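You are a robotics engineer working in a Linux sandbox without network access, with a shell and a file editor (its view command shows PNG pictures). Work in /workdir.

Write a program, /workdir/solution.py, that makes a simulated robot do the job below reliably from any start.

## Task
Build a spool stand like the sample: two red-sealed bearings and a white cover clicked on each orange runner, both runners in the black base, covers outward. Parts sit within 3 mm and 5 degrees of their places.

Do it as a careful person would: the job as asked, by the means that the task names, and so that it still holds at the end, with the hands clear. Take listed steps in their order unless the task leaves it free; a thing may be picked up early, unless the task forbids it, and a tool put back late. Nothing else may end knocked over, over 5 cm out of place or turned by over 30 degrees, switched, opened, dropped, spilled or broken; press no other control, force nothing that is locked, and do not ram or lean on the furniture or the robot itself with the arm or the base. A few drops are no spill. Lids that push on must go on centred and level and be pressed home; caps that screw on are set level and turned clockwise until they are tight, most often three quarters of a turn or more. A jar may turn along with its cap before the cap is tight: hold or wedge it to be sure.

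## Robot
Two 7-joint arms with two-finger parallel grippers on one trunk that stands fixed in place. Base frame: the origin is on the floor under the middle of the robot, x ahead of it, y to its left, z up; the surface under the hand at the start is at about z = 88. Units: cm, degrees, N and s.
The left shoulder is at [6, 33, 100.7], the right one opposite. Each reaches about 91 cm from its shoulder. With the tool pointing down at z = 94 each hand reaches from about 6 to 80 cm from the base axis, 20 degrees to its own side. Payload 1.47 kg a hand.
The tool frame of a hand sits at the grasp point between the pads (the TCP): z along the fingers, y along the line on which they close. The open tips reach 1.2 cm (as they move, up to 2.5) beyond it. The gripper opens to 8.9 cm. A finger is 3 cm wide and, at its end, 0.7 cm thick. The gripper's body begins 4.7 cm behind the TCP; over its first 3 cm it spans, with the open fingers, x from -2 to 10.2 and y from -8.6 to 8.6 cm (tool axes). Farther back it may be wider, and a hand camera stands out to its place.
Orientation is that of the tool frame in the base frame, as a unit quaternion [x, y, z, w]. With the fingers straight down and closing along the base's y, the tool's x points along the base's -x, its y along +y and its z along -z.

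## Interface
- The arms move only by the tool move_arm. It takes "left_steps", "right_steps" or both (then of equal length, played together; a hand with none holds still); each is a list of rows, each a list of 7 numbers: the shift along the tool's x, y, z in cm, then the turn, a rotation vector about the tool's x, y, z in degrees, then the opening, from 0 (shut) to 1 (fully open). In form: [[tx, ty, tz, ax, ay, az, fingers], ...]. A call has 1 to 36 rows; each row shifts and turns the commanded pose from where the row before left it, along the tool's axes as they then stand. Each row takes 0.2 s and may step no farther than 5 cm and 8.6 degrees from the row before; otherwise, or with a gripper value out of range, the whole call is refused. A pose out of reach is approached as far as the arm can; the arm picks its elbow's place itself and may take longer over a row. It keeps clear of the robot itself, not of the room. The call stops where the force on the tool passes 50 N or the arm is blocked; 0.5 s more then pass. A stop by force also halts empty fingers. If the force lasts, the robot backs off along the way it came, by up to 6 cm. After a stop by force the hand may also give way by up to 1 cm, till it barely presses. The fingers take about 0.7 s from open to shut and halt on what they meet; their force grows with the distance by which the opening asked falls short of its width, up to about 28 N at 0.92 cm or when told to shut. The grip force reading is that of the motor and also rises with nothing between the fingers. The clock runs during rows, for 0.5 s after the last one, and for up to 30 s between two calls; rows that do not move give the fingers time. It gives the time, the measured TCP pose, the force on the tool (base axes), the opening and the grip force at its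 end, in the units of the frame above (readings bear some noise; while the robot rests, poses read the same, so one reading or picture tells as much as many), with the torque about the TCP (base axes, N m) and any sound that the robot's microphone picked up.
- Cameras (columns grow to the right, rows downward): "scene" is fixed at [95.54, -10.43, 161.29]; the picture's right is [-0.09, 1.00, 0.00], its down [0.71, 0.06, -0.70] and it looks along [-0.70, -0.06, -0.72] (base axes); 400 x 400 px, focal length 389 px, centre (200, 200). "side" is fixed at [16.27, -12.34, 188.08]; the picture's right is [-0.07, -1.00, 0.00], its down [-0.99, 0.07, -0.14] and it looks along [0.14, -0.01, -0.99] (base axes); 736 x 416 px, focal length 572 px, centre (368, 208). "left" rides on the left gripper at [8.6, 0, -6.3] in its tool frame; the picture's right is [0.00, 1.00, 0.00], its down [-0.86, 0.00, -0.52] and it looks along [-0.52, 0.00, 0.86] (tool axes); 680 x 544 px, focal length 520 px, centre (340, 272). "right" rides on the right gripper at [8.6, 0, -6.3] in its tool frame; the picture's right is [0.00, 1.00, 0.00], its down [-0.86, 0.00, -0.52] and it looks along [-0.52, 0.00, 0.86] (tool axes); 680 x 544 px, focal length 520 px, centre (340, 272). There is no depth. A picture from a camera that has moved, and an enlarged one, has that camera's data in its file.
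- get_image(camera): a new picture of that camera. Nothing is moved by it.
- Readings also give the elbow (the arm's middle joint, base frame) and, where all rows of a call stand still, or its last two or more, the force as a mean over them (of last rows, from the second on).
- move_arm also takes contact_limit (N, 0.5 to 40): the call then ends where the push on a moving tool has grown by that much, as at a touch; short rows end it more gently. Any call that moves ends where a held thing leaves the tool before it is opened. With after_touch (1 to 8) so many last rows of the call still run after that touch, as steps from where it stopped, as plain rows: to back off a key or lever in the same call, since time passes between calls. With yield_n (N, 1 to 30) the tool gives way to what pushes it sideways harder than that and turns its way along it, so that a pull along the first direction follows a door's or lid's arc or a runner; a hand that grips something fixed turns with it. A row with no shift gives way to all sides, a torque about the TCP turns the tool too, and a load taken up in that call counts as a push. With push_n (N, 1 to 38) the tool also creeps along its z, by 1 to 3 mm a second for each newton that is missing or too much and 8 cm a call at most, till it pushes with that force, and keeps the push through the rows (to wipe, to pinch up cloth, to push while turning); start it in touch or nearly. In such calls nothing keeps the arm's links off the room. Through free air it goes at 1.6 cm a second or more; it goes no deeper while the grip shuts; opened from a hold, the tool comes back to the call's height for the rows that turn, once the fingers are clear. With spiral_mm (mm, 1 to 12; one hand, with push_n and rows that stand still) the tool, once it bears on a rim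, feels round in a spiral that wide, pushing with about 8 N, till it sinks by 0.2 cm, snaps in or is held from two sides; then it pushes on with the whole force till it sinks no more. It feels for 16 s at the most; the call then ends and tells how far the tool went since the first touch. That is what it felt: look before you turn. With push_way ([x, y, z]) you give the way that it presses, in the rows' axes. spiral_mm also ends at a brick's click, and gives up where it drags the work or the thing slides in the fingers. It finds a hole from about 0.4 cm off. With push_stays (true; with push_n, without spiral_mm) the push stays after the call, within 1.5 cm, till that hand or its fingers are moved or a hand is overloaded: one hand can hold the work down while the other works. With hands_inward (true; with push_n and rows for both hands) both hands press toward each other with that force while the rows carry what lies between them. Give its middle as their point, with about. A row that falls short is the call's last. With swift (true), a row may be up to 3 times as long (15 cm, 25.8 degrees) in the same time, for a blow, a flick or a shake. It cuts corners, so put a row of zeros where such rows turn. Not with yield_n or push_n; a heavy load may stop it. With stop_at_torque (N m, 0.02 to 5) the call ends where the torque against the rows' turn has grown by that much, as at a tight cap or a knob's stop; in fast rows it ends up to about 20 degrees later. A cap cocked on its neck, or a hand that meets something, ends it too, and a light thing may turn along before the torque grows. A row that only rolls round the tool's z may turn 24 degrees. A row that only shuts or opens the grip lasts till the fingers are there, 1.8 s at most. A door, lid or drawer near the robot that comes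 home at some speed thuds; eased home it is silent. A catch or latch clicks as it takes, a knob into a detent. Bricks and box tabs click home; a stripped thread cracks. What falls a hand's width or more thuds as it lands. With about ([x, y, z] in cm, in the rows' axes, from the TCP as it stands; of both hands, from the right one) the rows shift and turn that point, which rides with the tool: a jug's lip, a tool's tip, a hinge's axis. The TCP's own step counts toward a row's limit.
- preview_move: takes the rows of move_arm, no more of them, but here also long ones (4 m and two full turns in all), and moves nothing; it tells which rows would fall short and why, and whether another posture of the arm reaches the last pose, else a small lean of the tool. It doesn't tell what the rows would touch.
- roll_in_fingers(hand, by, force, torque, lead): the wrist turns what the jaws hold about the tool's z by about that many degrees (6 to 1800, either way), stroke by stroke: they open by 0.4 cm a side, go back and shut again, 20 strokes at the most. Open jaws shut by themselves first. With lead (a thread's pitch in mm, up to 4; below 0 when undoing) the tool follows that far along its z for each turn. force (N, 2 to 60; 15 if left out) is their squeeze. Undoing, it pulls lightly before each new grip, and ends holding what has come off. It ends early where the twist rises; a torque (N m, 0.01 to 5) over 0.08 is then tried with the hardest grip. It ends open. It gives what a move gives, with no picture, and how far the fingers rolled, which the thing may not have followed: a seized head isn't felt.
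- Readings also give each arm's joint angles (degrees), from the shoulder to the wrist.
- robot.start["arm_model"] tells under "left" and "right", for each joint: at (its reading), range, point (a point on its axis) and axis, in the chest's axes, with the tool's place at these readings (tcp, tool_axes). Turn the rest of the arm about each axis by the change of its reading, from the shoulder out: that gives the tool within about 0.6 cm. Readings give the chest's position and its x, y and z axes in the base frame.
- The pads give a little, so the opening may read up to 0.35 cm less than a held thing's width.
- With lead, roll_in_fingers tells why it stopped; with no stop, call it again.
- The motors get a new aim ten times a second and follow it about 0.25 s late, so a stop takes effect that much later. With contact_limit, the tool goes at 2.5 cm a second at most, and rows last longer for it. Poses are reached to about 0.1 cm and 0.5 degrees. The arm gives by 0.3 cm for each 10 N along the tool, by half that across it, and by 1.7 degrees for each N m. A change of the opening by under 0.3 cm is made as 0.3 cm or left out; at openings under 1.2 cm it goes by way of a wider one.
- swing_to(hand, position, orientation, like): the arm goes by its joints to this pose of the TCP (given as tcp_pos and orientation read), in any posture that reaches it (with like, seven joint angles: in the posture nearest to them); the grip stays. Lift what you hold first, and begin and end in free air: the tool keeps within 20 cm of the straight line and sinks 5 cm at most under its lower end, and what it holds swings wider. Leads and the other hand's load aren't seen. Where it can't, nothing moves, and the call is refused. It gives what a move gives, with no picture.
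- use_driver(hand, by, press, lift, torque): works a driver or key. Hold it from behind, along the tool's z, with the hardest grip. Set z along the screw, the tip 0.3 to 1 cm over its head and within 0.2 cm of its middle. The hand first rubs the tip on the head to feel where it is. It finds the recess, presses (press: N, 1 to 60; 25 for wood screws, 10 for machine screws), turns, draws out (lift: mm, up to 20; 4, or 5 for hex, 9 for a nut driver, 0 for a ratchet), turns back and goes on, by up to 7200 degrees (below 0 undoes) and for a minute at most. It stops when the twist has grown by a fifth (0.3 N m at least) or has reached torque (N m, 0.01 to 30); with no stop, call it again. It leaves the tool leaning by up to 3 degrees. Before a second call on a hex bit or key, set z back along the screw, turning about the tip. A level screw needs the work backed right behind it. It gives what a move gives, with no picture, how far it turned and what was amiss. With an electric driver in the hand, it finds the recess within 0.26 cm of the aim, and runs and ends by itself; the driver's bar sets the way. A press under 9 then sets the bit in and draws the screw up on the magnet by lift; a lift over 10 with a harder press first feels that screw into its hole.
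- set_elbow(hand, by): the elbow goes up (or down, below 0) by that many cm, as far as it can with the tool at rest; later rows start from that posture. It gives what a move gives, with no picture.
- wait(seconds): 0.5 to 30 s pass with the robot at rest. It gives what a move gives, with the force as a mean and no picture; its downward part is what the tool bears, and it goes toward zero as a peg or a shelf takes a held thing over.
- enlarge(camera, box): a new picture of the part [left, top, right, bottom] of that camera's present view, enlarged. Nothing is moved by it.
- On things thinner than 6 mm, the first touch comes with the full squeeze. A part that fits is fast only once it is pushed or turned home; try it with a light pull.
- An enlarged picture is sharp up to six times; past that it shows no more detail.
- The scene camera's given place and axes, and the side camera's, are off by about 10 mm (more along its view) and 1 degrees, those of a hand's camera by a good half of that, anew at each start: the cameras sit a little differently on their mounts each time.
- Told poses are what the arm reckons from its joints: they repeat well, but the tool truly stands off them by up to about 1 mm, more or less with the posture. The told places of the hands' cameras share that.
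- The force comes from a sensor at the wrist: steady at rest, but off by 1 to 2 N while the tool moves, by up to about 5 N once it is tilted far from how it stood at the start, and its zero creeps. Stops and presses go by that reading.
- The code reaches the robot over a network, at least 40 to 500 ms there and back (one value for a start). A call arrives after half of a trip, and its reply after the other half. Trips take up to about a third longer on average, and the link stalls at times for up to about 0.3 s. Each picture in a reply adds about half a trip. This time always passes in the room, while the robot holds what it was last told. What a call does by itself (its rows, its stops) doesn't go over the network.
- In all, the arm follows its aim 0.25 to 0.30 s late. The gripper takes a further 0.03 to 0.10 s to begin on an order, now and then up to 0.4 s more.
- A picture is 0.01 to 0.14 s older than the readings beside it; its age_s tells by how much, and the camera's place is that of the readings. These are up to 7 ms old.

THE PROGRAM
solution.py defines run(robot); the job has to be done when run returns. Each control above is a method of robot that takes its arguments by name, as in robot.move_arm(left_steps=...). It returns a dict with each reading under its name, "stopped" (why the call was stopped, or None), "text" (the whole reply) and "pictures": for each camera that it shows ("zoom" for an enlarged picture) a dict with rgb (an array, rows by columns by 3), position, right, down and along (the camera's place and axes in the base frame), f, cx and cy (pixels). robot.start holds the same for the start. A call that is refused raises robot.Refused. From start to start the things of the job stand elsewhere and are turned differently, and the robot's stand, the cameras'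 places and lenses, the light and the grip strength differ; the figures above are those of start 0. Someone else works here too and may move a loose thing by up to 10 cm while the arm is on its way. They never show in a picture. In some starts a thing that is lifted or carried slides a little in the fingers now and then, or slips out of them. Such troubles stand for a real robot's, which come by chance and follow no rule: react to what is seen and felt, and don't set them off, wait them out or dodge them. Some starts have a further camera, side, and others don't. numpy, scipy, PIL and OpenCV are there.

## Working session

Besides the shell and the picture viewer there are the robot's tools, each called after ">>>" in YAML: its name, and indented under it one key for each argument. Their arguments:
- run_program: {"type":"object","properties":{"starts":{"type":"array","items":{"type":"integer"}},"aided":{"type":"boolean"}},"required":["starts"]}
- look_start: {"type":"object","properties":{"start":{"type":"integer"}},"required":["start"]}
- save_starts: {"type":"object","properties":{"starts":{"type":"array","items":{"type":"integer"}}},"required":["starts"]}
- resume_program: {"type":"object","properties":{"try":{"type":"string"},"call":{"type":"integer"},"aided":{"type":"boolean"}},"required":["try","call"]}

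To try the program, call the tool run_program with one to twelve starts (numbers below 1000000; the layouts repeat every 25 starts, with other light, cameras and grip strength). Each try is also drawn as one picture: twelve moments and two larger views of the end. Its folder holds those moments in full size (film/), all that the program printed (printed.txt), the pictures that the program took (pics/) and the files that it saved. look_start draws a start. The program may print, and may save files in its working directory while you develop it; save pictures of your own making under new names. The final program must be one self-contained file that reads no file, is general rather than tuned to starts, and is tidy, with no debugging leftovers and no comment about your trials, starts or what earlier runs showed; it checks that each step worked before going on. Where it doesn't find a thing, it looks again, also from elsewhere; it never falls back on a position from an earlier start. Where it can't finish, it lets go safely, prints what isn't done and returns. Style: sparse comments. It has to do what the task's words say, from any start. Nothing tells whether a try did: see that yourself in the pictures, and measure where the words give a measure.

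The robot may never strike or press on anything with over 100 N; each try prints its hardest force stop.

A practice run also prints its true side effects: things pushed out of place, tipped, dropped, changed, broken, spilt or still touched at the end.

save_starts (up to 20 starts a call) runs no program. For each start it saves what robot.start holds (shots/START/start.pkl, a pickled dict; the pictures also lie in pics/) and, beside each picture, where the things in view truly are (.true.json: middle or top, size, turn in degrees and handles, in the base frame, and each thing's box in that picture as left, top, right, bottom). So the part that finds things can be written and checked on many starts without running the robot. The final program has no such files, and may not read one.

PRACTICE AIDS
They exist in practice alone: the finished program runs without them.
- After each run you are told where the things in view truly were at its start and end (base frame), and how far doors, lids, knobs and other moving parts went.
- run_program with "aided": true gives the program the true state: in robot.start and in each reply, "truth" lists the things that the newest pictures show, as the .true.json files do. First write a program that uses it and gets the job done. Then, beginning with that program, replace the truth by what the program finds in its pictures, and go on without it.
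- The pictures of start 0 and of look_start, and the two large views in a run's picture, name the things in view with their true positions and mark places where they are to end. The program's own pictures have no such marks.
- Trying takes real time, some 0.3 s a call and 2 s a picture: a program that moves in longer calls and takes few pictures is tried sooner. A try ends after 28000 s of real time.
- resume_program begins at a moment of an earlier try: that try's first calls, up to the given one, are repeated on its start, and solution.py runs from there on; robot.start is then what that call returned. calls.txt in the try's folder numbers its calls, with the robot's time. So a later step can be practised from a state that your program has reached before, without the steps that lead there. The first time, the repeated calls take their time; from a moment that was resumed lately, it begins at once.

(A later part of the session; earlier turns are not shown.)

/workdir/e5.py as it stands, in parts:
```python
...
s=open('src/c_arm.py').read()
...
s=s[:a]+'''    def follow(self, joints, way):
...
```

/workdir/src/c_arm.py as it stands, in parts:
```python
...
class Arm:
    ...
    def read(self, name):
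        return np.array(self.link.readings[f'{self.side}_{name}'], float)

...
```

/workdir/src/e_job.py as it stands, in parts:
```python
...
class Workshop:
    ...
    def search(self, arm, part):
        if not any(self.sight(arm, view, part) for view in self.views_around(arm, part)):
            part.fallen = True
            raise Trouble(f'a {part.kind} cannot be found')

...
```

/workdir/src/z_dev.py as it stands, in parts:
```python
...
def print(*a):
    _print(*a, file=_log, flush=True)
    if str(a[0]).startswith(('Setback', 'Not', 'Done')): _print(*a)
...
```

>>> run_program:
  starts: [2000,2001,2002,2003,2004,2005,2006,2007,2008,2009,2010,2011]
  aided: true

```text
start 2000: the program ran to its end; ended at 689 s after 337 calls; force stops 0; side effects: none; picture: runs/026_start2000/film.png
truly, at the start (base frame, cm): stand base middle [40.3, -16.2, 88.7], turned 86.0 degrees; runner middle [29.6, -0.4, 89.1], turned -116.0 degrees; red-sealed bearing middle [31.6, -43.3, 88.3], turned 8.0 degrees; red-sealed bearing middle [27.3, 17.2, 88.3], turned 62.0 degrees; runner middle [44.8, 10.0, 89.1], turned -91.0 degrees; red-sealed bearing middle [37.9, -1.5, 88.3], turned -121.0 degrees; red-sealed bearing middle [29.1, -14.8, 88.3], turned 55.0 degrees; runner cover middle [28.6, -24.6, 88.5], turned 41.0 degrees; runner cover middle [54.6, -18.4, 88.5], turned -14.0 degrees; spares case latch middle [55.6, 17.0, 96.5], slid to 0.0 (shut 0.0, open 2.6); spares case lid middle [61.6, 12.7, 97.7], turned to -0.0 degrees (shut 0.0, open 96.0); spares case middle [61.4, 12.9, 92.4], turned -125.0 degrees; printer door middle [74.3, -2.1, 105.3], turned to 57.1 degrees (shut 0.0, open 100.0); sample stand middle [40.7, -47.0, 90.8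], turned -110.0 degrees; black fan duct middle [71.6, -9.7, 90.2], turned -99.0 degrees
truly, at the end (base frame, cm): stand base middle [40.4, -16.1, 88.7], turned 87.0 degrees; runner middle [38.4, -16.0, 90.8], turned -94.0 degrees; red-sealed bearing middle [42.9, -12.0, 92.4], turned 86.0 degrees; red-sealed bearing middle [42.3, -20.4, 92.4], turned -94.0 degrees; runner middle [42.5, -16.2, 90.8], turned 86.0 degrees; red-sealed bearing middle [38.5, -11.8, 92.4], turned -94.0 degrees; red-sealed bearing middle [38.0, -20.2, 92.4], turned 86.0 degrees; runner cover middle [43.6, -16.3, 91.3], turned 86.0 degrees; runner cover middle [37.3, -15.9, 91.3], turned -94.0 degrees; blue plug middle [29.6, 44.9, 88.5], turned -90.0 degrees; sample stand middle [40.7, -47.0, 90.8], turned -110.0 degrees; spares case latch middle [55.6, 17.0, 96.5], slid to 0.0 (shut 0.0, open 2.6); steel parts dish middle [63.5, 36.5, 90.1], turned -90.0 degrees; spares case lid middle [61.6, 12.7, 97.7], turned to -0.0 degrees (shut 0.0, open 96.0); printed pulley middle [64.5, -31.2, 88.5], turned -90.0 degrees; spares case middle [61.4, 12.9, 92.4], turned -125.0 degrees
truly, parts that move: spares case latch slides from 0 (shut) to 26 (open) mm: 0 at the start, 0 to 0 on the way, 0 at the end; spares case lid turns from 0 (shut) to 96 (open) degrees: -0 at the start, -0 to -0 on the way, -0 at the end; printer door turns from 0 (shut) to 100 (open) degrees: 57.1 at the start, 57.1 to 57.1 on the way, 57.1 at the end; black screwdriver trigger slides from 0 (shut) to 5 (open) mm: -0 at the start, -0 to -0 on the way, -0 at the end
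Setback: the right hand missed a cover.
JUDGE [[0.06, 0.06], [0.12, 0.06], [0.14, 0.06, 0.06, 0.06]]
calls 336 cpu 161 overhang -0.1

start 2001: the program ran to its end; ended at 697 s after 296 calls; force stops 0; side effects: none; picture: runs/026_start2001/film.png
truly, at the start (base frame, cm): stand base middle [67.1, -10.5, 88.7], turned -150.0 degrees; runner middle [53.5, 0.9, 89.1], turned 64.0 degrees; red-sealed bearing middle [54.5, -9.3, 88.3], turned -112.0 degrees; red-sealed bearing middle [82.0, -1.3, 88.3], turned -41.0 degrees; runner middle [63.0, 7.6, 89.1], turned -88.0 degrees; red-sealed bearing middle [49.1, -15.2, 88.3], turned 158.0 degrees; red-sealed bearing middle [69.3, 8.0, 88.3], turned 156.0 degrees; runner cover middle [54.1, -27.1, 88.5], turned -105.0 degrees; runner cover middle [67.8, -28.0, 88.5], turned 33.0 degrees
truly, at the end (base frame, cm): stand base middle [67.2, -10.5, 88.7], turned -151.0 degrees; runner middle [68.2, -12.3, 90.8], turned 29.0 degrees; red-sealed bearing middle [64.6, -14.5, 92.4], turned -151.0 degrees; red-sealed bearing middle [62.5, -10.7, 92.4], turned -151.0 degrees; runner middle [66.2, -8.8, 90.8], turned -151.0 degrees; red-sealed bearing middle [71.9, -10.4, 92.4], turned -151.0 degrees; red-sealed bearing middle [69.8, -6.6, 92.4], turned 29.0 degrees; runner cover middle [65.7, -7.8, 91.3], turned -151.0 degrees; runner cover middle [68.7, -13.2, 91.3], turned 29.0 degrees; sample stand middle [60.9, -42.9, 90.8], turned -119.0 degrees
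truly, parts that move: spares case latch slides from 0 (shut) to 26 (open) mm: 0 at the start, 0 to 0 on the way, 0 at the end; spares case lid turns from 0 (shut) to 96 (open) degrees: -0 at the start, -0 to -0 on the way, -0 at the end; printer door turns from 0 (shut) to 100 (open) degrees: 57.1 at the start, 57.1 to 57.1 on the way, 57.1 at the end; lamp key slides from 0 (shut) to 2 (open) mm: -0 at the start, -0 to -0 on the way, -0 at the end
JUDGE [[0.03, 0.1], [0.04, 0.04], [0.1, 0.07, 0.09, 0.07]]
calls 295 cpu 126 overhang -0.2

start 2002: the program ran to its end; ended at 617 s after 265 calls; force stops 0; side effects: none; picture: runs/026_start2002/film.png
truly, at the start (base frame, cm): stand base middle [53.0, -19.0, 88.7], turned -1.0 degrees; runner middle [33.6, 19.6, 89.1], turned -127.0 degrees; red-sealed bearing middle [33.7, -18.5, 88.3], turned 28.0 degrees; red-sealed bearing middle [49.3, 2.9, 88.3], turned 44.0 degrees; runner middle [45.4, 13.3, 89.1], turned -108.0 degrees; red-sealed bearing middle [39.6, -18.3, 88.3], turned 5.0 degrees; red-sealed bearing middle [39.1, 2.9, 88.3], turned 96.0 degrees; runner cover middle [42.4, -3.8, 88.5], turned -7.0 degrees; runner cover middle [57.8, -6.5, 88.5], turned -3.0 degrees; spares case latch middle [60.6, 22.0, 96.5], slid to 0.0 (shut 0.0, open 2.6); spares case lid middle [66.6, 17.7, 97.7], turned to -0.0 degrees (shut 0.0, open 96.0); spares case middle [66.4, 17.9, 92.4], turned -125.0 degrees; sample stand middle [39.6, -39.3, 90.8], turned -146.0 degrees; printer door middle [79.3, 2.9, 105.3], turned to 57.1 degrees (shut 0.0, open 100.0)
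truly, at the end (base frame, cm): stand base middle [53.1, -19.0, 88.7], turned -1.0 degrees; runner middle [53.2, -16.9, 90.8], turned 179.0 degrees; red-sealed bearing middle [57.2, -21.2, 92.4], turned -1.0 degrees; red-sealed bearing middle [49.0, -16.7, 92.4], turned -2.0 degrees; runner middle [53.1, -21.0, 90.8], turned -1.0 degrees; red-sealed bearing middle [48.8, -21.1, 92.4], turned -1.0 degrees; red-sealed bearing middle [57.4, -16.9, 92.4], turned 178.0 degrees; runner cover middle [53.2, -15.9, 91.3], turned 179.0 degrees; runner cover middle [53.0, -22.1, 91.3], turned -1.0 degrees; sample stand middle [39.6, -39.3, 90.8], turned -146.0 degrees; blue plug middle [34.6, 49.9, 88.5], turned -90.0 degrees; spares case latch middle [60.6, 22.0, 96.5], slid to 0.0 (shut 0.0, open 2.6); spares case lid middle [66.6, 17.7, 97.7], turned to -0.0 degrees (shut 0.0, open 96.0)
truly, parts that move: spares case latch slides from 0 (shut) to 26 (open) mm: 0 at the start, 0 to 0 on the way, 0 at the end; spares case lid turns from 0 (shut) to 96 (open) degrees: -0 at the start, -0 to -0 on the way, -0 at the end; printer door turns from 0 (shut) to 100 (open) degrees: 57.1 at the start, 57.1 to 57.1 on the way, 57.1 at the end; right belt tension knob turns from 0 (shut) to 180 (open) degrees: 180 at the start, 180 to 180 on the way, 180 at the end; black screwdriver trigger slides from 0 (shut) to 5 (open) mm: -0 at the start, -0 to -0 on the way, -0 at the end; bit case lid turns from 0 (shut) to 110 (open) degrees: -0 at the start, -0 to -0 on the way, -0 at the end
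JUDGE [[0.09, 0.07], [0.06, 0.06], [0.09, 0.12, 0.07, 0.07]]
calls 264 cpu 130 overhang 0.4

start 2003: the program ran to its end; ended at 755 s after 344 calls; force stops 0; side effects: none; picture: runs/026_start2003/film.png
truly, at the start (base frame, cm): stand base middle [70.1, -9.1, 88.7], turned -17.0 degrees; runner middle [55.2, -0.7, 89.1], turned 179.0 degrees; red-sealed bearing middle [49.2, -12.0, 88.3], turned 30.0 degrees; red-sealed bearing middle [76.6, -20.0, 88.3], turned 12.0 degrees; runner middle [65.6, 10.1, 89.1], turned -109.0 degrees; red-sealed bearing middle [53.2, 13.2, 88.3], turned -118.0 degrees; red-sealed bearing middle [56.0, -27.4, 88.3], turned 63.0 degrees; runner cover middle [72.4, -25.5, 88.5], turned -2.0 degrees; runner cover middle [62.7, -22.7, 88.5], turned -90.0 degrees
truly, at the end (base frame, cm): stand base middle [63.1, -12.0, 88.7], turned -17.0 degrees; runner middle [62.5, -13.9, 90.8], turned -17.0 degrees; red-sealed bearing middle [58.5, -12.8, 92.4], turned 163.0 degrees; red-sealed bearing middle [59.7, -8.7, 92.4], turned -17.0 degrees; runner middle [63.7, -10.0, 90.8], turned 163.0 degrees; red-sealed bearing middle [66.5, -15.3, 92.4], turned -17.0 degrees; red-sealed bearing middle [67.7, -11.2, 92.4], turned -17.0 degrees; runner cover middle [64.0, -9.0, 91.3], turned 163.0 degrees; runner cover middle [62.2, -15.0, 91.3], turned -17.0 degrees
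truly, parts that move: spares case latch slides from 0 (shut) to 26 (open) mm: 0 at the start, 0 to 0 on the way, 0 at the end; spares case lid turns from 0 (shut) to 96 (open) degrees: -0 at the start, -0 to -0 on the way, -0 at the end; printer door turns from 0 (shut) to 100 (open) degrees: 57.1 at the start, 57.1 to 57.1 on the way, 57.1 at the end; lamp key slides from 0 (shut) to 2 (open) mm: -0 at the start, -0 to -0 on the way, -0 at the end; black screwdriver trigger slides from 0 (shut) to 5 (open) mm: -0 at the start, -0 to -0 on the way, -0 at the end
Setback: the cover cannot be made out in the fingers.
JUDGE [[0.07, 0.05], [0.05, 0.05], [0.08, 0.05, 0.05, 0.08]]
calls 342 cpu 152 overhang -0.3

start 2004: the program ran to its end; ended at 567 s after 283 calls; force stops 0; side effects: none; picture: runs/026_start2004/film.png
truly, at the start (base frame, cm): stand base middle [60.4, -9.8, 88.7], turned -90.0 degrees; runner middle [36.1, 5.4, 89.1], turned -111.0 degrees; red-sealed bearing middle [49.0, -24.6, 88.3], turned 96.0 degrees; red-sealed bearing middle [47.3, -29.0, 88.3], turned 169.0 degrees; runner middle [47.9, 10.6, 89.1], turned -86.0 degrees; red-sealed bearing middle [47.8, -8.9, 88.3], turned 117.0 degrees; red-sealed bearing middle [53.0, 0.1, 88.3], turned -50.0 degrees; runner cover middle [34.5, -21.7, 88.5], turned -84.0 degrees; runner cover middle [36.8, -8.2, 88.5], turned -99.0 degrees; spares case latch middle [60.6, 22.0, 96.5], slid to 0.0 (shut 0.0, open 2.6); spares case lid middle [66.6, 17.7, 97.7], turned to -0.0 degrees (shut 0.0, open 96.0); spares case middle [66.4, 17.9, 92.4], turned -125.0 degrees; sample stand middle [43.4, -41.3, 90.8], turned -103.0 degrees; printer door middle [79.3, 2.9, 105.3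], turned to 57.1 degrees (shut 0.0, open 100.0)
truly, at the end (base frame, cm): stand base middle [60.5, -9.6, 88.7], turned -89.0 degrees; runner middle [58.4, -9.7, 90.8], turned -89.0 degrees; red-sealed bearing middle [62.7, -13.8, 92.4], turned -89.0 degrees; red-sealed bearing middle [62.6, -5.4, 92.4], turned 91.0 degrees; runner middle [62.6, -9.6, 90.8], turned 91.0 degrees; red-sealed bearing middle [58.3, -5.5, 92.4], turned 91.0 degrees; red-sealed bearing middle [58.4, -13.9, 92.4], turned 91.0 degrees; runner cover middle [63.6, -9.6, 91.3], turned 91.0 degrees; runner cover middle [57.4, -9.7, 91.3], turned -89.0 degrees; sample stand middle [43.4, -41.3, 90.8], turned -103.0 degrees; blue plug middle [34.7, 49.9, 88.5], turned -90.0 degrees; spares case latch middle [60.6, 22.0, 96.5], slid to 0.0 (shut 0.0, open 2.6); spares case lid middle [66.6, 17.7, 97.7], turned to -0.0 degrees (shut 0.0, open 96.0)
truly, parts that move: spares case latch slides from 0 (shut) to 26 (open) mm: 0 at the start, 0 to 0 on the way, 0 at the end; spares case lid turns from 0 (shut) to 96 (open) degrees: -0 at the start, -0 to -0 on the way, -0 at the end; printer door turns from 0 (shut) to 100 (open) degrees: 57.1 at the start, 57.1 to 57.1 on the way, 57.1 at the end; bit case lid turns from 0 (shut) to 110 (open) degrees: -0 at the start, -0 to -0 on the way, -0 at the end
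JUDGE [[0.09, 0.07], [0.07, 0.06], [0.06, 0.08, 0.09, 0.07]]
calls 282 cpu 136 overhang -0.0

start 2005: the program ran to its end; ended at 622 s after 295 calls; force stops 1, the hardest at 50 N; side effects: none; picture: runs/026_start2005/film.png
truly, at the start (base frame, cm): stand base middle [80.0, -11.2, 88.7], turned 56.0 degrees; runner middle [56.0, -0.3, 89.1], turned -96.0 degrees; red-sealed bearing middle [54.6, 8.9, 88.3], turned -9.0 degrees; red-sealed bearing middle [70.2, -15.7, 88.3], turned 168.0 degrees; runner middle [62.8, 13.8, 89.1], turned -107.0 degrees; red-sealed bearing middle [65.3, -1.3, 88.3], turned -129.0 degrees; red-sealed bearing middle [56.6, -12.9, 88.3], turned 72.0 degrees; runner cover middle [53.2, -32.3, 88.5], turned -68.0 degrees; runner cover middle [72.4, -24.4, 88.5], turned 157.0 degrees
truly, at the end (base frame, cm): stand base middle [65.2, -18.0, 88.7], turned 56.0 degrees; runner middle [66.9, -19.1, 90.8], turned 56.0 degrees; red-sealed bearing middle [69.3, -15.7, 92.4], turned -124.0 degrees; red-sealed bearing middle [61.1, -20.2, 92.4], turned -124.0 degrees; runner middle [63.5, -16.8, 90.8], turned -124.0 degrees; red-sealed bearing middle [64.7, -22.7, 92.4], turned 56.0 degrees; red-sealed bearing middle [65.8, -13.3, 92.4], turned 56.0 degrees; runner cover middle [62.6, -16.2, 91.3], turned -124.0 degrees; runner cover middle [67.8, -19.7, 91.3], turned 56.0 degrees; blue plug middle [54.7, 49.9, 88.5], turned -90.0 degrees; sample stand middle [66.9, -41.6, 90.8], turned -123.0 degrees
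truly, parts that move: spares case latch slides from 0 (shut) to 26 (open) mm: 0 at the start, 0 to 0 on the way, 0 at the end; spares case lid turns from 0 (shut) to 96 (open) degrees: -0 at the start, -0 to -0 on the way, -0 at the end
JUDGE [[0.06, 0.06], [0.08, 0.06], [0.06, 0.11, 0.09, 0.06]]
calls 294 cpu 155 overhang -0.2

start 2006: the program ran to its end; ended at 596 s after 273 calls; force stops 1, the hardest at 50 N; side effects: none; picture: runs/026_start2006/film.png
truly, at the start (base frame, cm): stand base middle [48.8, -8.1, 88.7], turned 157.0 degrees; runner middle [33.9, 13.6, 89.1], turned 83.0 degrees; red-sealed bearing middle [48.8, 23.1, 88.3], turned -154.0 degrees; red-sealed bearing middle [33.0, -18.1, 88.3], turned 36.0 degrees; runner middle [45.0, 10.5, 89.1], turned -106.0 degrees; red-sealed bearing middle [38.7, -29.1, 88.3], turned -3.0 degrees; red-sealed bearing middle [33.8, 1.8, 88.3], turned 3.0 degrees; runner cover middle [33.5, -8.9, 88.5], turned 43.0 degrees; runner cover middle [48.2, -23.4, 88.5], turned 27.0 degrees; spares case latch middle [60.6, 22.0, 96.5], slid to 0.0 (shut 0.0, open 2.6); spares case lid middle [66.6, 17.7, 97.7], turned to -0.0 degrees (shut 0.0, open 96.0); spares case middle [66.4, 17.9, 92.4], turned -125.0 degrees; sample stand middle [45.0, -39.6, 90.8], turned -110.0 degrees; blue plug middle [34.7, 49.9, 88.5], turned -90.0 degrees
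truly, at the end (base frame, cm): stand base middle [49.0, -8.0, 88.7], turned 157.0 degrees; runner middle [49.8, -6.1, 90.8], turned 157.0 degrees; red-sealed bearing middle [46.0, -4.4, 92.4], turned 157.0 degrees; red-sealed bearing middle [44.3, -8.3, 92.4], turned -23.0 degrees; runner middle [48.2, -9.9, 90.8], turned -23.0 degrees; red-sealed bearing middle [52.0, -11.7, 92.4], turned -23.0 degrees; red-sealed bearing middle [53.7, -7.7, 92.4], turned 157.0 degrees; runner cover middle [50.2, -5.2, 91.3], turned 157.0 degrees; runner cover middle [47.8, -10.9, 91.3], turned -23.0 degrees; sample stand middle [45.0, -39.6, 90.8], turned -110.0 degrees; blue plug middle [34.7, 49.9, 88.5], turned -90.0 degrees; spares case latch middle [60.6, 22.0, 96.5], slid to 0.0 (shut 0.0, open 2.6); spares case lid middle [66.6, 17.7, 97.7], turned to -0.0 degrees (shut 0.0, open 96.0)
truly, parts that move: spares case latch slides from 0 (shut) to 26 (open) mm: 0 at the start, 0 to 0 on the way, 0 at the end; spares case lid turns from 0 (shut) to 96 (open) degrees: -0 at the start, -0 to -0 on the way, -0 at the end; printer door turns from 0 (shut) to 100 (open) degrees: 57.1 at the start, 57.1 to 57.1 on the way, 57.1 at the end
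JUDGE [[0.03, 0.03], [0.07, 0.06], [0.07, 0.06, 0.1, 0.06]]
calls 272 cpu 149 overhang 0.5

start 2007: the program ran to its end; ended at 645 s after 332 calls; force stops 0; side effects: none; picture: runs/026_start2007/film.png
truly, at the start (base frame, cm): stand base middle [77.2, -11.7, 88.7], turned -98.0 degrees; runner middle [53.8, -8.7, 89.1], turned -108.0 degrees; red-sealed bearing middle [63.8, -20.6, 88.3], turned -38.0 degrees; red-sealed bearing middle [67.3, -15.8, 88.3], turned -44.0 degrees; runner middle [64.0, -6.3, 89.1], turned -103.0 degrees; red-sealed bearing middle [56.3, 15.6, 88.3], turned 51.0 degrees; red-sealed bearing middle [65.6, 12.7, 88.3], turned -105.0 degrees; runner cover middle [54.8, -22.3, 88.5], turned 177.0 degrees; runner cover middle [64.2, -33.0, 88.5], turned -176.0 degrees
truly, at the end (base frame, cm): stand base middle [65.4, -17.8, 88.7], turned -98.0 degrees; runner middle [67.4, -18.1, 90.8], turned 82.0 degrees; red-sealed bearing middle [68.1, -14.0, 92.4], turned -98.0 degrees; red-sealed bearing middle [66.9, -22.3, 92.4], turned 82.0 degrees; runner middle [63.3, -17.5, 90.8], turned -98.0 degrees; red-sealed bearing middle [63.9, -13.3, 92.4], turned 82.0 degrees; red-sealed bearing middle [62.6, -21.6, 92.4], turned -98.0 degrees; runner cover middle [68.5, -18.3, 91.3], turned 82.0 degrees; runner cover middle [62.3, -17.4, 91.3], turned -98.0 degrees; blue plug middle [54.7, 44.9, 88.5], turned -90.0 degrees
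truly, parts that move: printer door turns from 0 (shut) to 100 (open) degrees: 57.1 at the start, 57.1 to 57.1 on the way, 57.1 at the end; spares case latch slides from 0 (shut) to 26 (open) mm: 0 at the start, 0 to 0 on the way, 0 at the end; spares case lid turns from 0 (shut) to 96 (open) degrees: -0 at the start, -0 to -0 on the way, -0 at the end; black screwdriver trigger slides from 0 (shut) to 5 (open) mm: -0 at the start, -0 to -0 on the way, -0 at the end
Setback: a runner slipped out of the right hand.
Setback: a runner slipped out of the right hand.
JUDGE [[0.04, 0.08], [0.08, 0.06], [0.09, 0.07, 0.07, 0.12]]
calls 331 cpu 160 overhang -0.7

start 2008: the program ran to its end; ended at 693 s after 339 calls; force stops 0; side effects: none; picture: runs/026_start2008/film.png
truly, at the start (base frame, cm): stand base middle [68.3, -8.3, 88.7], turned -6.0 degrees; runner middle [55.9, 10.2, 89.1], turned -100.0 degrees; red-sealed bearing middle [55.6, -4.1, 88.3], turned 67.0 degrees; red-sealed bearing middle [65.5, -22.5, 88.3], turned -140.0 degrees; runner middle [69.4, 10.7, 89.1], turned -100.0 degrees; red-sealed bearing middle [68.5, -34.3, 88.3], turned -32.0 degrees; red-sealed bearing middle [55.0, -9.6, 88.3], turned 102.0 degrees; runner cover middle [56.6, -21.3, 88.5], turned -87.0 degrees; runner cover middle [76.1, -22.8, 88.5], turned -100.0 degrees; sample stand middle [58.5, -39.8, 90.8], turned -116.0 degrees
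truly, at the end (base frame, cm): stand base middle [63.2, -11.9, 88.7], turned -6.0 degrees; runner middle [63.0, -13.9, 90.8], turned -6.0 degrees; red-sealed bearing middle [58.8, -13.6, 92.4], turned 174.0 degrees; red-sealed bearing middle [67.6, -10.1, 92.4], turned 174.0 degrees; runner middle [63.4, -9.8, 90.8], turned 174.0 degrees; red-sealed bearing middle [59.3, -9.3, 92.4], turned 174.0 degrees; red-sealed bearing middle [67.2, -14.4, 92.4], turned 174.0 degrees; runner cover middle [62.9, -15.0, 91.3], turned -6.0 degrees; runner cover middle [63.6, -8.8, 91.3], turned 174.0 degrees; sample stand middle [58.5, -39.8, 90.8], turned -116.0 degrees; blue plug middle [54.6, 49.9, 88.5], turned -90.0 degrees
truly, parts that move: spares case latch slides from 0 (shut) to 26 (open) mm: 0 at the start, 0 to 0 on the way, 0 at the end; spares case lid turns from 0 (shut) to 96 (open) degrees: -0 at the start, -0 to -0 on the way, -0 at the end; printer door turns from 0 (shut) to 100 (open) degrees: 57.1 at the start, 57.1 to 57.1 on the way, 57.1 at the end; lamp key slides from 0 (shut) to 2 (open) mm: -0 at the start, -0 to -0 on the way, -0 at the end
Setback: a bearing slipped out of the right hand.
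Setback: a bearing slipped out of the right hand.
JUDGE [[0.05, 0.07], [0.05, 0.09], [0.13, 0.12, 0.09, 0.1]]
calls 338 cpu 132 overhang -0.3

start 2009: the program ran to its end; ended at 712 s after 317 calls; force stops 0; side effects: none; picture: runs/026_start2009/film.png
truly, at the start (base frame, cm): stand base middle [51.2, -6.5, 88.7], turned 57.0 degrees; runner middle [35.4, 15.9, 89.1], turned 73.0 degrees; red-sealed bearing middle [37.4, -10.1, 88.3], turned 62.0 degrees; red-sealed bearing middle [38.7, -3.6, 88.3], turned -101.0 degrees; runner middle [47.6, 13.6, 89.1], turned -75.0 degrees; red-sealed bearing middle [38.0, 1.2, 88.3], turned 158.0 degrees; red-sealed bearing middle [57.0, -19.0, 88.3], turned 125.0 degrees; runner cover middle [34.2, -24.8, 88.5], turned -73.0 degrees; runner cover middle [45.4, -25.1, 88.5], turned 116.0 degrees; sample stand middle [47.1, -41.9, 90.8], turned -125.0 degrees; spares case latch middle [60.6, 22.0, 96.5], slid to 0.0 (shut 0.0, open 2.6); spares case lid middle [66.6, 17.7, 97.7], turned to -0.0 degrees (shut 0.0, open 96.0); spares case middle [66.4, 17.9, 92.4], turned -125.0 degrees
truly, at the end (base frame, cm): stand base middle [51.3, -6.2, 88.7], turned 58.0 degrees; runner middle [53.0, -7.3, 90.8], turned 58.0 degrees; red-sealed bearing middle [51.7, -1.6, 92.4], turned 58.0 degrees; red-sealed bearing middle [55.4, -3.8, 92.4], turned -122.0 degrees; runner middle [49.5, -5.2, 90.8], turned -122.0 degrees; red-sealed bearing middle [50.9, -10.9, 92.4], turned -122.0 degrees; red-sealed bearing middle [47.2, -8.7, 92.4], turned 58.0 degrees; runner cover middle [53.9, -7.9, 91.3], turned 58.0 degrees; runner cover middle [48.6, -4.6, 91.3], turned -122.0 degrees; blue plug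 middle [34.6, 49.9, 88.5], turned -90.0 degrees; sample stand middle [47.1, -41.9, 90.8], turned -125.0 degrees; spares case latch middle [60.6, 22.0, 96.5], slid to 0.0 (shut 0.0, open 2.6); spares case lid middle [66.6, 17.7, 97.7], turned to -0.0 degrees (shut 0.0, open 96.0)
truly, parts that move: spares case latch slides from 0 (shut) to 26 (open) mm: 0 at the start, 0 to 0 on the way, 0 at the end; spares case lid turns from 0 (shut) to 96 (open) degrees: -0 at the start, -0 to -0 on the way, -0 at the end; printer door turns from 0 (shut) to 100 (open) degrees: 57.1 at the start, 57.1 to 57.1 on the way, 57.1 at the end; right belt tension knob turns from 0 (shut) to 180 (open) degrees: 180 at the start, 180 to 180 on the way, 180 at the end; black screwdriver trigger slides from 0 (shut) to 5 (open) mm: -0 at the start, -0 to -0 on the way, -0 at the end
Setback: a runner has moved.
JUDGE [[0.05, 0.11], [0.08, 0.09], [0.12, 0.07, 0.05, 0.09]]
calls 316 cpu 135 overhang 0.7

start 2010: the program ran to its end; ended at 729 s after 296 calls; force stops 1, the hardest at 50 N; side effects: none; picture: runs/026_start2010/film.png
truly, at the start (base frame, cm): stand base middle [68.0, -7.0, 88.7], turned -90.0 degrees; runner middle [79.9, -4.3, 89.1], turned 87.0 degrees; red-sealed bearing middle [70.1, -20.4, 88.3], turned 159.0 degrees; red-sealed bearing middle [64.1, 17.9, 88.3], turned -20.0 degrees; runner middle [57.8, 1.8, 89.1], turned -90.0 degrees; red-sealed bearing middle [57.0, -8.4, 88.3], turned -169.0 degrees; red-sealed bearing middle [52.5, -15.1, 88.3], turned -139.0 degrees; runner cover middle [53.6, -26.5, 88.5], turned -84.0 degrees; runner cover middle [62.3, -22.4, 88.5], turned 66.0 degrees
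truly, at the end (base frame, cm): stand base middle [63.1, -13.9, 88.7], turned -120.0 degrees; runner middle [61.3, -12.8, 90.8], turned -120.0 degrees; red-sealed bearing middle [63.3, -9.1, 92.4], turned -120.0 degrees; red-sealed bearing middle [59.1, -16.4, 92.4], turned 60.0 degrees; runner middle [64.9, -14.9, 90.8], turned 60.0 degrees; red-sealed bearing middle [62.9, -18.6, 92.4], turned 60.0 degrees; red-sealed bearing middle [67.1, -11.3, 92.4], turned -120.0 degrees; runner cover middle [65.8, -15.4, 91.3], turned 60.0 degrees; runner cover middle [60.4, -12.3, 91.3], turned -120.0 degrees; blue plug middle [54.7, 49.9, 88.5], turned -90.0 degrees
truly, parts that move: spares case latch slides from 0 (shut) to 26 (open) mm: 0 at the start, 0 to 0 on the way, 0 at the end; spares case lid turns from 0 (shut) to 96 (open) degrees: -0 at the start, -0 to -0 on the way, -0 at the end; printer door turns from 0 (shut) to 100 (open) degrees: 57.1 at the start, 57.1 to 57.1 on the way, 57.1 at the end; lamp key slides from 0 (shut) to 2 (open) mm: -0 at the start, -0 to -0 on the way, -0 at the end
JUDGE [[0.08, 0.05], [0.07, 0.07], [0.1, 0.1, 0.07, 0.06]]
calls 295 cpu 164 overhang -0.7

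start 2011: the program ran to its end; ended at 669 s after 298 calls; force stops 0; side effects: none; picture: runs/026_start2011/film.png
truly, at the start (base frame, cm): stand base middle [65.3, -12.3, 88.7], turned -87.0 degrees; runner middle [49.3, 12.4, 89.1], turned 23.0 degrees; red-sealed bearing middle [60.3, 8.0, 88.3], turned -135.0 degrees; red-sealed bearing middle [65.5, 4.6, 88.3], turned -111.0 degrees; runner middle [50.6, -1.0, 89.1], turned -102.0 degrees; red-sealed bearing middle [52.3, -15.0, 88.3], turned 30.0 degrees; red-sealed bearing middle [74.2, -11.6, 88.3], turned -60.0 degrees; runner cover middle [50.5, -30.1, 88.5], turned 53.0 degrees; runner cover middle [66.8, -27.5, 88.5], turned 175.0 degrees; spares case latch middle [75.6, 17.0, 96.5], slid to 0.0 (shut 0.0, open 2.6); spares case lid middle [81.6, 12.7, 97.7], turned to -0.0 degrees (shut 0.0, open 96.0); spares case middle [81.4, 12.9, 92.4], turned -125.0 degrees; sample stand middle [58.9, -46.8, 90.8], turned -116.0 degrees
truly, at the end (base frame, cm): stand base middle [65.4, -12.2, 88.7], turned -87.0 degrees; runner middle [63.3, -12.3, 90.8], turned -87.0 degrees; red-sealed bearing middle [63.0, -8.2, 92.4], turned 93.0 degrees; red-sealed bearing middle [67.8, -16.3, 92.4], turned -87.0 degrees; runner middle [67.4, -12.1, 90.8], turned 93.0 degrees; red-sealed bearing middle [63.5, -16.6, 92.4], turned -87.0 degrees; red-sealed bearing middle [67.3, -7.9, 92.4], turned -87.0 degrees; runner cover middle [62.3, -12.4, 91.3], turned -87.0 degrees; runner cover middle [68.5, -12.1, 91.3], turned 93.0 degrees; blue plug middle [49.7, 44.9, 88.5], turned -90.0 degrees; sample stand middle [58.9, -46.8, 90.8], turned -116.0 degrees
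truly, parts that move: spares case latch slides from 0 (shut) to 26 (open) mm: 0 at the start, 0 to 0 on the way, 0 at the end; spares case lid turns from 0 (shut) to 96 (open) degrees: -0 at the start, -0 to -0 on the way, -0 at the end; printer door turns from 0 (shut) to 100 (open) degrees: 57.1 at the start, 57.1 to 57.1 on the way, 57.1 at the end
Setback: a cover slipped out of the right hand.
JUDGE [[0.06, 0.06], [0.06, 0.07], [0.11, 0.06, 0.1, 0.06]]
calls 297 cpu 133 overhang -0.2
```

```bash
cd /workdir; cat lg.sh; W=170 ./lg.sh 026_start2000 "missed a cover" 14 6; echo ------; W=170 ./lg.sh 026_start2003 "cannot be made out" 14 14
```

```text
#!/bin/bash
# lg.sh run pattern before after [occurrence]
f=$(ls -d /workdir/runs/$1*/ | tail -1)log.txt
n=$(grep -n -- "$2" $f | sed -n "${5:-1}p" | cut -d: -f1)
sed -n "$((n>$3?n-$3:1)),$((n+$4))p" $f | sed 's/move_ //; s/  */ /g; s/; the commanded.*//; s/ F\[[-0-1., ]*\]//' | cut -c1-${W:-160}
 #102 206.1 r (29.17,-5.14,91.33 y85.4 t179.1) F[0.4, -0.3, -0.1] w2.95 j7=-60 e-26,127 
 #103 207.2 r (29.23,-5.15,95.83 y85.4 t179.2) F[0.3, -0.1, -0.2] w2.95 j7=-60 e-27,127 
 #104 208.8 r (29.39,-1.78,100.16 y85.3 t179.1) F[0.2, -0.4, -0.1] w2.95 j7=-55 e-26,127 
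 fit#105 refit (28.48,0.02,88.08 y-116.1 t0.0) d[0.05 0.12 0.02][0. 0. 0.61] s0.92 n334
 sits axle 2 True s1.00 n87 d[-0. 0.01 -0. ]0.1
> pick R cover(54.04,-20.08,88.00 y-14.0 t0.0) grip(w3.68 lean0 x-0.0)
 #106 211.3 r (29.38,-1.78,100.15 y85.4 t179.1) F[0.1, -0.3, -0.2] w5.95 j7=-55 e-26,127 
 #107 214.7 r (55.61,-18.63,99.43 y165.7 t179.7) F[0.3, -0.1, -0.1] w5.95 j7=-145 e-33,129 
 fit#108 refit (54.10,-20.11,87.99 y-13.8 t0.0) d[ 0.07 -0.02 -0.01][0. 0. 0.18] s0.97 n270
 #109 216.1 r (55.61,-18.63,99.44 y165.7 t179.6) F[0.4, -0.1, -0.2] w4.75 j7=-145 e-33,129 
 #110 217.2 r (54.54,-18.34,95.49 y166.3 t179.8) F[0.3, 0.0, -0.4] w4.75 j7=-145 e-33,129 
 #111 220.3 r (54.50,-18.31,90.40 y166.3 t179.8) F[0.4, -0.1, -0.1] w4.75 j7=-142 e-34,128 7 
 #112 221.4 r (54.54,-18.36,90.46 y166.3 t179.7) F[0.6, -0.7, 1.8] w2.47 j7=-142 e-33,128 
 #113 222.7 r (54.48,-18.34,90.42 y166.3 t179.7) F[0.6, -0.1, -0.1] w4.68 j7=-142 e-33,128 
Setback: the right hand missed a cover.
 #114 224.2 r (54.50,-18.36,95.06 y166.3 t179.7) F[0.5, 0.0, -0.1] w4.68 j7=-145 e-33,129 
> find cover(54.10,-20.11,87.99 y-13.8 t0.0)
 #115 225.5 r (54.50,-18.36,95.02 y166.3 t179.7) F[0.3, -0.1, -0.4] w8.88 j7=-145 e-33,129 
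> search R cover(54.10,-20.11,87.99 y-13.8 t0.0)
 #116 231.1 r (49.96,-18.38,114.13 y-0.2 t149.1) F[0.2, -0.6, -0.1] w8.88 j7=2 e-23,127 
> pick R cover(63.34,-21.41,87.98 y-13.7 t0.0) grip(w3.68 lean0 x-2.6)
------
 #91 222.5 r (62.82,-23.81,99.54 y90.0 t179.5) F[0.1, 0.0, -0.5] w4.77 j7=-92 e-25,126 
 #92 223.7 r (62.75,-22.82,95.53 y89.8 t179.8) F[-0.6, -0.6, -0.6] w4.77 j7=-91 e-24,125 
 #93 226.7 r (62.74,-22.83,90.53 y89.8 t179.9) F[0.3, 0.0, -0.5] w4.77 j7=-93 e-23,124 7 
 #94 227.9 r (62.74,-22.82,90.55 y90.4 t179.8) F[0.5, 0.0, -0.3] w3.69 j7=-94 e-23,124 
 #95 229.3 r (62.75,-22.79,93.06 y90.4 t179.8) F[0.3, -0.1, -0.7] w3.69 j7=-93 e-24,125 
> mount R runner(55.50,0.60,88.05 y-179.7 t0.0) cover 
 #96 230.5 r (62.71,-22.79,93.99 y90.4 t179.8) F[0.3, -0.1, -0.8] w3.69 j7=-92 e-24,125 
 #97 234.2 r (57.09,6.37,100.05 y0.2 t179.8) F[0.2, 0.0, -0.9] w3.69 j7=23 e-14,119 
 fit#98 refit (55.52,0.53,88.12 y-179.8 t0.0) d[-0.02 0.07 0.07][ 0. 0. -0.13] s0.92 n373
 sits axle 1 True s1.00 n101 d[-0.01 -0.01 0.03]0.1
 sits axle 2 True s1.00 n79 d[-0.01 0.01 -0. ]0.1
 fit#99 <genexpr> (57.72,8.25,97.61 y-178.8 t1.9) d[-0.64 -0.04 0.02][-0.19 -1.81 0.99] s0.22 n54
 fit#99 <genexpr> (57.00,8.24,97.62 y-178.9 t1.6) d[ 0.08 -0.04 0.03][-0.07 -1.46 0.84] s0.21 n50
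 fit#99 measure_hold (59.14,8.26,97.56 y-178.5 t4.3) d[-2.86 -0.05 -0.03][ 1.01 -4.06 1.27] s0.41 n90
Setback: the cover cannot be made out in the fingers.
> put_aside R
> put_down R (53.69,11.30,88.02 y-134.8 t0.0)
 #100 240.0 r (54.96,9.99,93.95 y45.2 t179.6) F[0.4, 0.0, -0.5] w3.69 j7=-17 e-13,118 
 #101 241.6 r (54.99,10.01,92.97 y45.0 t179.7) F[0.2, -0.3, -0.7] w3.69 j7=-18 e-13,118 7 
 #102 245.5 r (55.06,10.01,90.55 y45.5 t179.5) F[0.3, 0.5, 0.8] w3.69 j7=-18 e-13,118 3 TOUCH 
 #103 246.8 r (55.05,10.00,90.54 y45.5 t179.5) F[0.1, 0.4, -0.4] w4.68 j7=-18 e-13,118 
 #104 248.2 r (55.04,9.99,94.56 y45.5 t179.5) F[-0.1, -0.1, -0.9] w4.68 j7=-17 e-13,119 
> find cover(53.69,11.30,88.02 y-134.8 t0.0)
> search L cover(53.69,11.30,88.02 y-134.8 t0.0)
 #105 249.6 r (54.97,10.05,100.99 y45.5 t179.5) F[0.3, 0.1, -0.9] w4.68 j7=-15 e-14,119 
 #106 251.1 swing r (54.94,10.02,100.99 y45.4 t179.5) F[-0.3, -0.3, -0.5] w4.68 j7=-20 e-12,117 
 #107 253.6 r (49.71,0.44,103.83 y35.9 t179.7) F[0.1, 0.0, -0.3] w4.68 j7=-19 e-16,125 
 #108 258.0 swing r (49.66,0.39,103.70 y35.7 t179.7) F[0.4, 0.0, -0.3] w4.68 j7=13 e-30,127 
 #109 262.1 r (30.09,-34.92,114.04 y0.3 t179.7) F[0.1, 0.1, -0.6] w4.68 j7=-17 e-24,125 
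```

```bash
cd /workdir && for s in 2005 2006 2010; do grep -n -B4 -A2 -i "50 N\|passed" runs/026_start$s/log.txt | cut -c1-230 | head -12; echo; done
```

```text
124-      #107 233.6 move_ r (55.07,-0.08,100.23 y-5.0 t179.8) F[-0.3, -0.4, -0.2] w0.0 j7=45 e-26,125   
125-      #108 234.7 move_ r (57.00,-0.36,94.22 y-4.9 t179.9) F[-0.1, -0.1, 0.1] w0.0 j7=44 e-26,124   
126-      #109 237.3 move_ r (57.07,-0.34,93.25 y-5.0 t179.8) F[-0.2, -0.4, 0.5] w0.0 j7=44 e-26,124 4 TOUCH 
127-      #110 240.3 move_ r (57.12,-0.29,93.25 y-5.2 t179.7) F[0.2, -0.5, 1.1] w0.0 j7=44 e-26,124 18 TOUCH 
128:      #111 243.9 move_ r (57.28,-0.18,93.14 y-5.0 t179.1) F[-0.9, -0.3, 1.8] w0.0 j7=45 e-26,124 28 stopped in row 15 (right hand): the force on the tool passed its limit at 50 N (the readings are from after the stop); the com
129-      #112 244.9 move_ r (57.00,-0.42,96.08 y-5.2 t179.7) F[-0.3, -0.2, 0.0] w0.0 j7=44 e-26,124   
130-      #113 246.5 move_ r (54.98,-0.13,100.16 y-5.2 t180.0) F[0.0, -0.3, -0.2] w0.0 j7=45 e-26,125   

230-    sits axle 2 None s0.00 n0 d[0. 0. 0.]0.0 s0.00 n0 d[0. 0. 0.]0.0
231-      #193 383.9 move_ r (44.83,9.50,100.33 y73.7 t179.6) F[-0.2, -0.2, 0.3] w0.0 j7=-14 e-26,125   
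232-      #194 385.2 move_ r (45.99,10.38,94.32 y73.7 t179.8) F[-0.1, -0.3, 0.2] w0.0 j7=-12 e-25,124   
233-      #195 387.9 move_ r (45.99,10.42,93.32 y73.7 t179.8) F[-0.2, -0.2, 1.3] w0.0 j7=-12 e-25,124 4 TOUCH 
234:      #196 390.7 move_ r (46.10,10.60,93.20 y73.7 t179.6) F[-0.7, -0.8, 1.5] w0.0 j7=-12 e-25,123 18 stopped in row 11 (right hand): the force on the tool passed its limit at 50 N (the readings are from after the stop); the co
235-      #197 391.8 move_ r (46.02,10.31,96.31 y73.7 t179.8) F[-0.1, -0.4, 0.3] w0.0 j7=-13 e-25,124   
236-      #198 393.4 move_ r (44.81,9.52,100.33 y73.7 t179.8) F[-0.1, -0.2, 0.1] w0.0 j7=-14 e-26,125   

123-      #106 278.7 move_ r (56.80,1.84,100.19 y-0.9 t179.7) F[0.5, 0.0, 0.2] w0.0 j7=38 e-24,124   
124-      #107 280.2 move_ r (58.94,1.78,94.21 y-0.8 t179.8) F[0.6, 0.0, 0.1] w0.0 j7=38 e-23,122   
125-      #108 283.2 move_ r (58.95,1.85,93.27 y-0.8 t179.7) F[0.4, -0.5, 1.0] w0.0 j7=38 e-23,122 4 TOUCH 
126-      #109 286.6 move_ r (59.00,1.88,93.26 y-0.8 t179.7) F[0.8, 0.2, 1.6] w0.0 j7=38 e-23,122 18 TOUCH 
127:      #110 290.3 move_ r (59.24,2.02,93.13 y-0.9 t179.2) F[-0.3, -0.4, 2.9] w0.0 j7=38 e-23,122 28 stopped in row 15 (right hand): the force on the tool passed its limit at 50 N (the readings are from after the stop); the comm
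128-      #111 291.9 move_ r (58.84,1.82,96.23 y-0.8 t179.6) F[0.5, -0.1, -0.1] w0.0 j7=38 e-23,122   
129-      #112 293.7 move_ r (56.81,1.86,100.19 y-0.9 t179.8) F[0.6, -0.4, -0.1] w0.0 j7=38 e-24,124   
```

```bash
cd /workdir && cat > t22.py <<'EOF'
import re, glob, numpy as np
rows=[]
for f in sorted(glob.glob('runs/0[12]*/log.txt')):
    L=open(f).read().split('\n')
    edge=None
    for i,l in enumerate(L):
        m=re.match(r'\s+edge ([\d.]+)',l)
        if m: edge=float(m[1])
        if l.startswith('Setback: a bearing slipped'):
            forced=any(x.startswith('FORCED bearing') for x in L[i-4:i])
            mv=[x for x in L[i-6:i] if re.search(r'#\d+ [\d.]+ (move|swing)',x)]
            p=[list(map(float,re.search(r'\(([-\d.]+),([-\d.]+),([-\d.]+) ',x).groups())) for x in mv]
            nxt=None;kind=''
            for x in L[i+1:i+60]:
                m=re.match(r'\s+fit#\d+ refit \(([-\d.]+),([-\d.]+),([-\d.]+) y[-\d.]+ t([\d.]+)\).* s([\d.]+)',x)
                m2=re.match(r'> pick . bearing\(([-\d.]+),([-\d.]+),([-\d.]+) y[-\d.]+ t([\d.]+)',x)
                if x.startswith('Setback: a bearing cannot'): kind='LOST'
                if x.startswith('> search'): seen=True
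                if m and float(m[5])>0.7 and any(y.startswith('> search') for y in L[i+1:L.index(x,i)]): nxt=list(map(float,m.groups()[:4]));break
                if 'sits' in x and 'True' in x and not nxt and not any(y.startswith('> search') for y in L[i+1:L.index(x,i)]): kind='seated';break
            d=np.hypot(nxt[0]-p[-1][0],nxt[1]-p[-1][1]) if nxt else np.nan
            rows.append((p[-1][2]-88-2.3,f[5:18],'F' if forced else 'N',round(d,1),round(p[-1][0]-edge,1),nxt and (round(nxt[2]-88,1),nxt[3]),kind, round(np.hypot(p[-1][0]-p[-2][0],p[-1][1]-p[-2][1]),1) if not forced and len(p)>1 else ''))
for r in sorted(rows,key=lambda r:r[0]): print(round(r[0],1),*r[1:])
EOF
python3 t22.py
```

```text
2.5 025_start1045 F nan 7.4 None seated 
2.5 016_start1006 F nan 3.7 None seated 
2.5 018_start1021 F nan 30.2 None  
2.6 018_start1023 F nan 6.7 None seated 
2.6 019_start1021 F nan 6.6 None seated 
2.6 022_start1042 F nan 11.5 None seated 
2.6 022_start1040 F nan 4.8 None seated 
2.6 025_start1037 F nan 11.3 None seated 
2.6 025_start1040 F nan 8.4 None seated 
2.6 019_start1015 F nan 10.7 None seated 
2.6 024_start1037 F nan 11.3 None seated 
2.6 025_start1038 F nan 8.3 None seated 
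2.6 018_start1015 F nan 9.7 None seated 
2.6 018_start1002 F nan 10.5 None seated 
2.6 021_start1028 F nan 7.0 None seated 
2.6 021_start1029 F nan 9.3 None seated 
2.6 018_start1014 F nan 11.6 None seated 
2.6 022_start1035 F nan 12.9 None seated 
2.6 024_start1038 F nan 8.3 None seated 
2.6 021_start1035 F nan 13.2 None seated 
2.6 022_start1041 F nan 8.4 None seated 
2.6 024_start1050 F nan 9.9 None seated 
2.7 018_start1013 F nan 11.9 None seated 
2.7 020_start1024 F nan 9.9 None seated 
2.7 020_start1021 F nan 6.4 None seated 
2.7 022_start1025 F nan 6.2 None seated 
2.7 022_start1037 F nan 11.2 None seated 
2.7 022_start1038 F nan 8.4 None seated 
2.7 025_start1050 F nan 9.9 None seated 
2.7 018_start1022 F nan 6.6 None  
2.7 025_start1034 F 0.0 10.5 (0.2, 0.1)  
2.7 021_start1027 F 0.1 11.1 (0.0, 0.2)  
2.8 024_start1044 F 0.9 13.3 (0.0, 0.1)  
2.8 020_start1018 F 0.2 10.1 (-0.1, 0.3)  
2.8 025_start1044 F 0.1 13.2 (0.0, 0.1)  
2.8 016_start1004 F nan 19.7 None  
2.8 016_start1007 F nan 23.3 None  
2.8 022_start1027 F 0.0 11.1 (0.0, 0.2)  
2.9 018_start1009 F nan 10.0 None  
2.9 024_start1047 F 0.1 4.6 (0.0, 0.0)  
3.1 021_start1033 F nan 13.9 None seated 
3.2 024_start1048 F nan 8.0 None seated 
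3.2 021_start1031 F nan 4.8 None seated 
3.2 018_start1012 F nan 10.2 None seated 
3.3 015_start22/l N nan 14.7 None  3.5
3.3 022_start1036 F nan 5.8 None seated 
3.3 021_start1030 F 6.4 15.1 (0.0, 0.0)  
3.3 024_start1040 F nan 4.7 None seated 
3.4 016_start1008 N nan 14.4 None  5.7
3.4 022_start1030 F nan 15.1 None seated 
3.4 024_start1049 F nan 10.5 None seated 
3.4 018_start1011 F nan 3.6 None seated 
3.4 025_start1049 F nan 10.7 None seated 
3.5 025_start1048 F nan 8.1 None seated 
3.6 020_start1017 F 3.2 4.4 (0.4, 29.4)  
3.7 016_start1005 F nan 21.2 None  
3.7 021_start1025 F 0.1 6.0 (0.1, 0.2)  
3.7 025_start1046 F 0.0 6.1 (0.1, 0.1)  
3.7 016_start1001 F nan 4.1 None  
3.7 024_start1046 F 0.1 6.1 (0.1, 0.2)  
3.7 021_start1033 N 0.2 12.5 (0.1, 0.1)  0.1
3.7 025_start1047 F 0.0 12.5 (0.2, 0.1)  
3.7 016_start1010 F nan 8.5 None  
3.7 018_start1020 F nan 11.9 None  
6.1 016_start1006 N nan 10.1 None  12.7
6.1 026_start2008 N 7.0 18.1 (0.0, 0.1)  14.7
6.7 021_start1029 N 7.0 19.8 (0.1, 0.1)  14.4
7.0 019_start1016 N nan 7.2 None  10.6
7.1 019_start1021 N nan 8.8 None  8.1
7.3 019_start3002 N nan 13.6 None  21.5
7.9 014_start3/lo N nan 11.6 None  20.5
8.0 019_start3009 N nan 20.5 None  23.9
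8.4 021_start1029 N 6.3 19.7 (0.1, 0.1)  20.5
8.4 021_start1028 N 6.0 7.7 (0.0, 0.1)  26.3
9.1 016_start1008 N nan 10.5 None  4.7
9.2 015_start19/l N nan 14.7 None  14.0
9.7 026_start2008 N 6.4 8.2 (0.1, 0.1)  29.5
9.7 020_start1019 F 3.6 6.5 (-0.1, 0.4)  
9.7 024_start1043 F 5.2 6.1 (-0.0, 0.1)  
9.8 016_start1008 F nan 11.0 None  
9.8 020_start1016 F 6.2 7.0 (-0.1, 0.3)  
9.8 021_start1026 F 7.6 8.4 (-0.0, 0.5)  
9.8 019_start1016 F nan 7.0 None  
9.8 021_start1034 F nan 9.1 None LOST 
9.8 025_start1043 F nan 5.8 None LOST 
9.9 016_start1003 F nan 11.1 None  
10.6 014_start3/lo N nan 32.8 None  0.1
10.7 020_start1017 N 5.5 6.0 (-0.2, 0.6)  20.9
10.7 021_start1017 F nan 4.3 None seated 
13.7 015_start0/lo N nan 9.9 None  9.4
```

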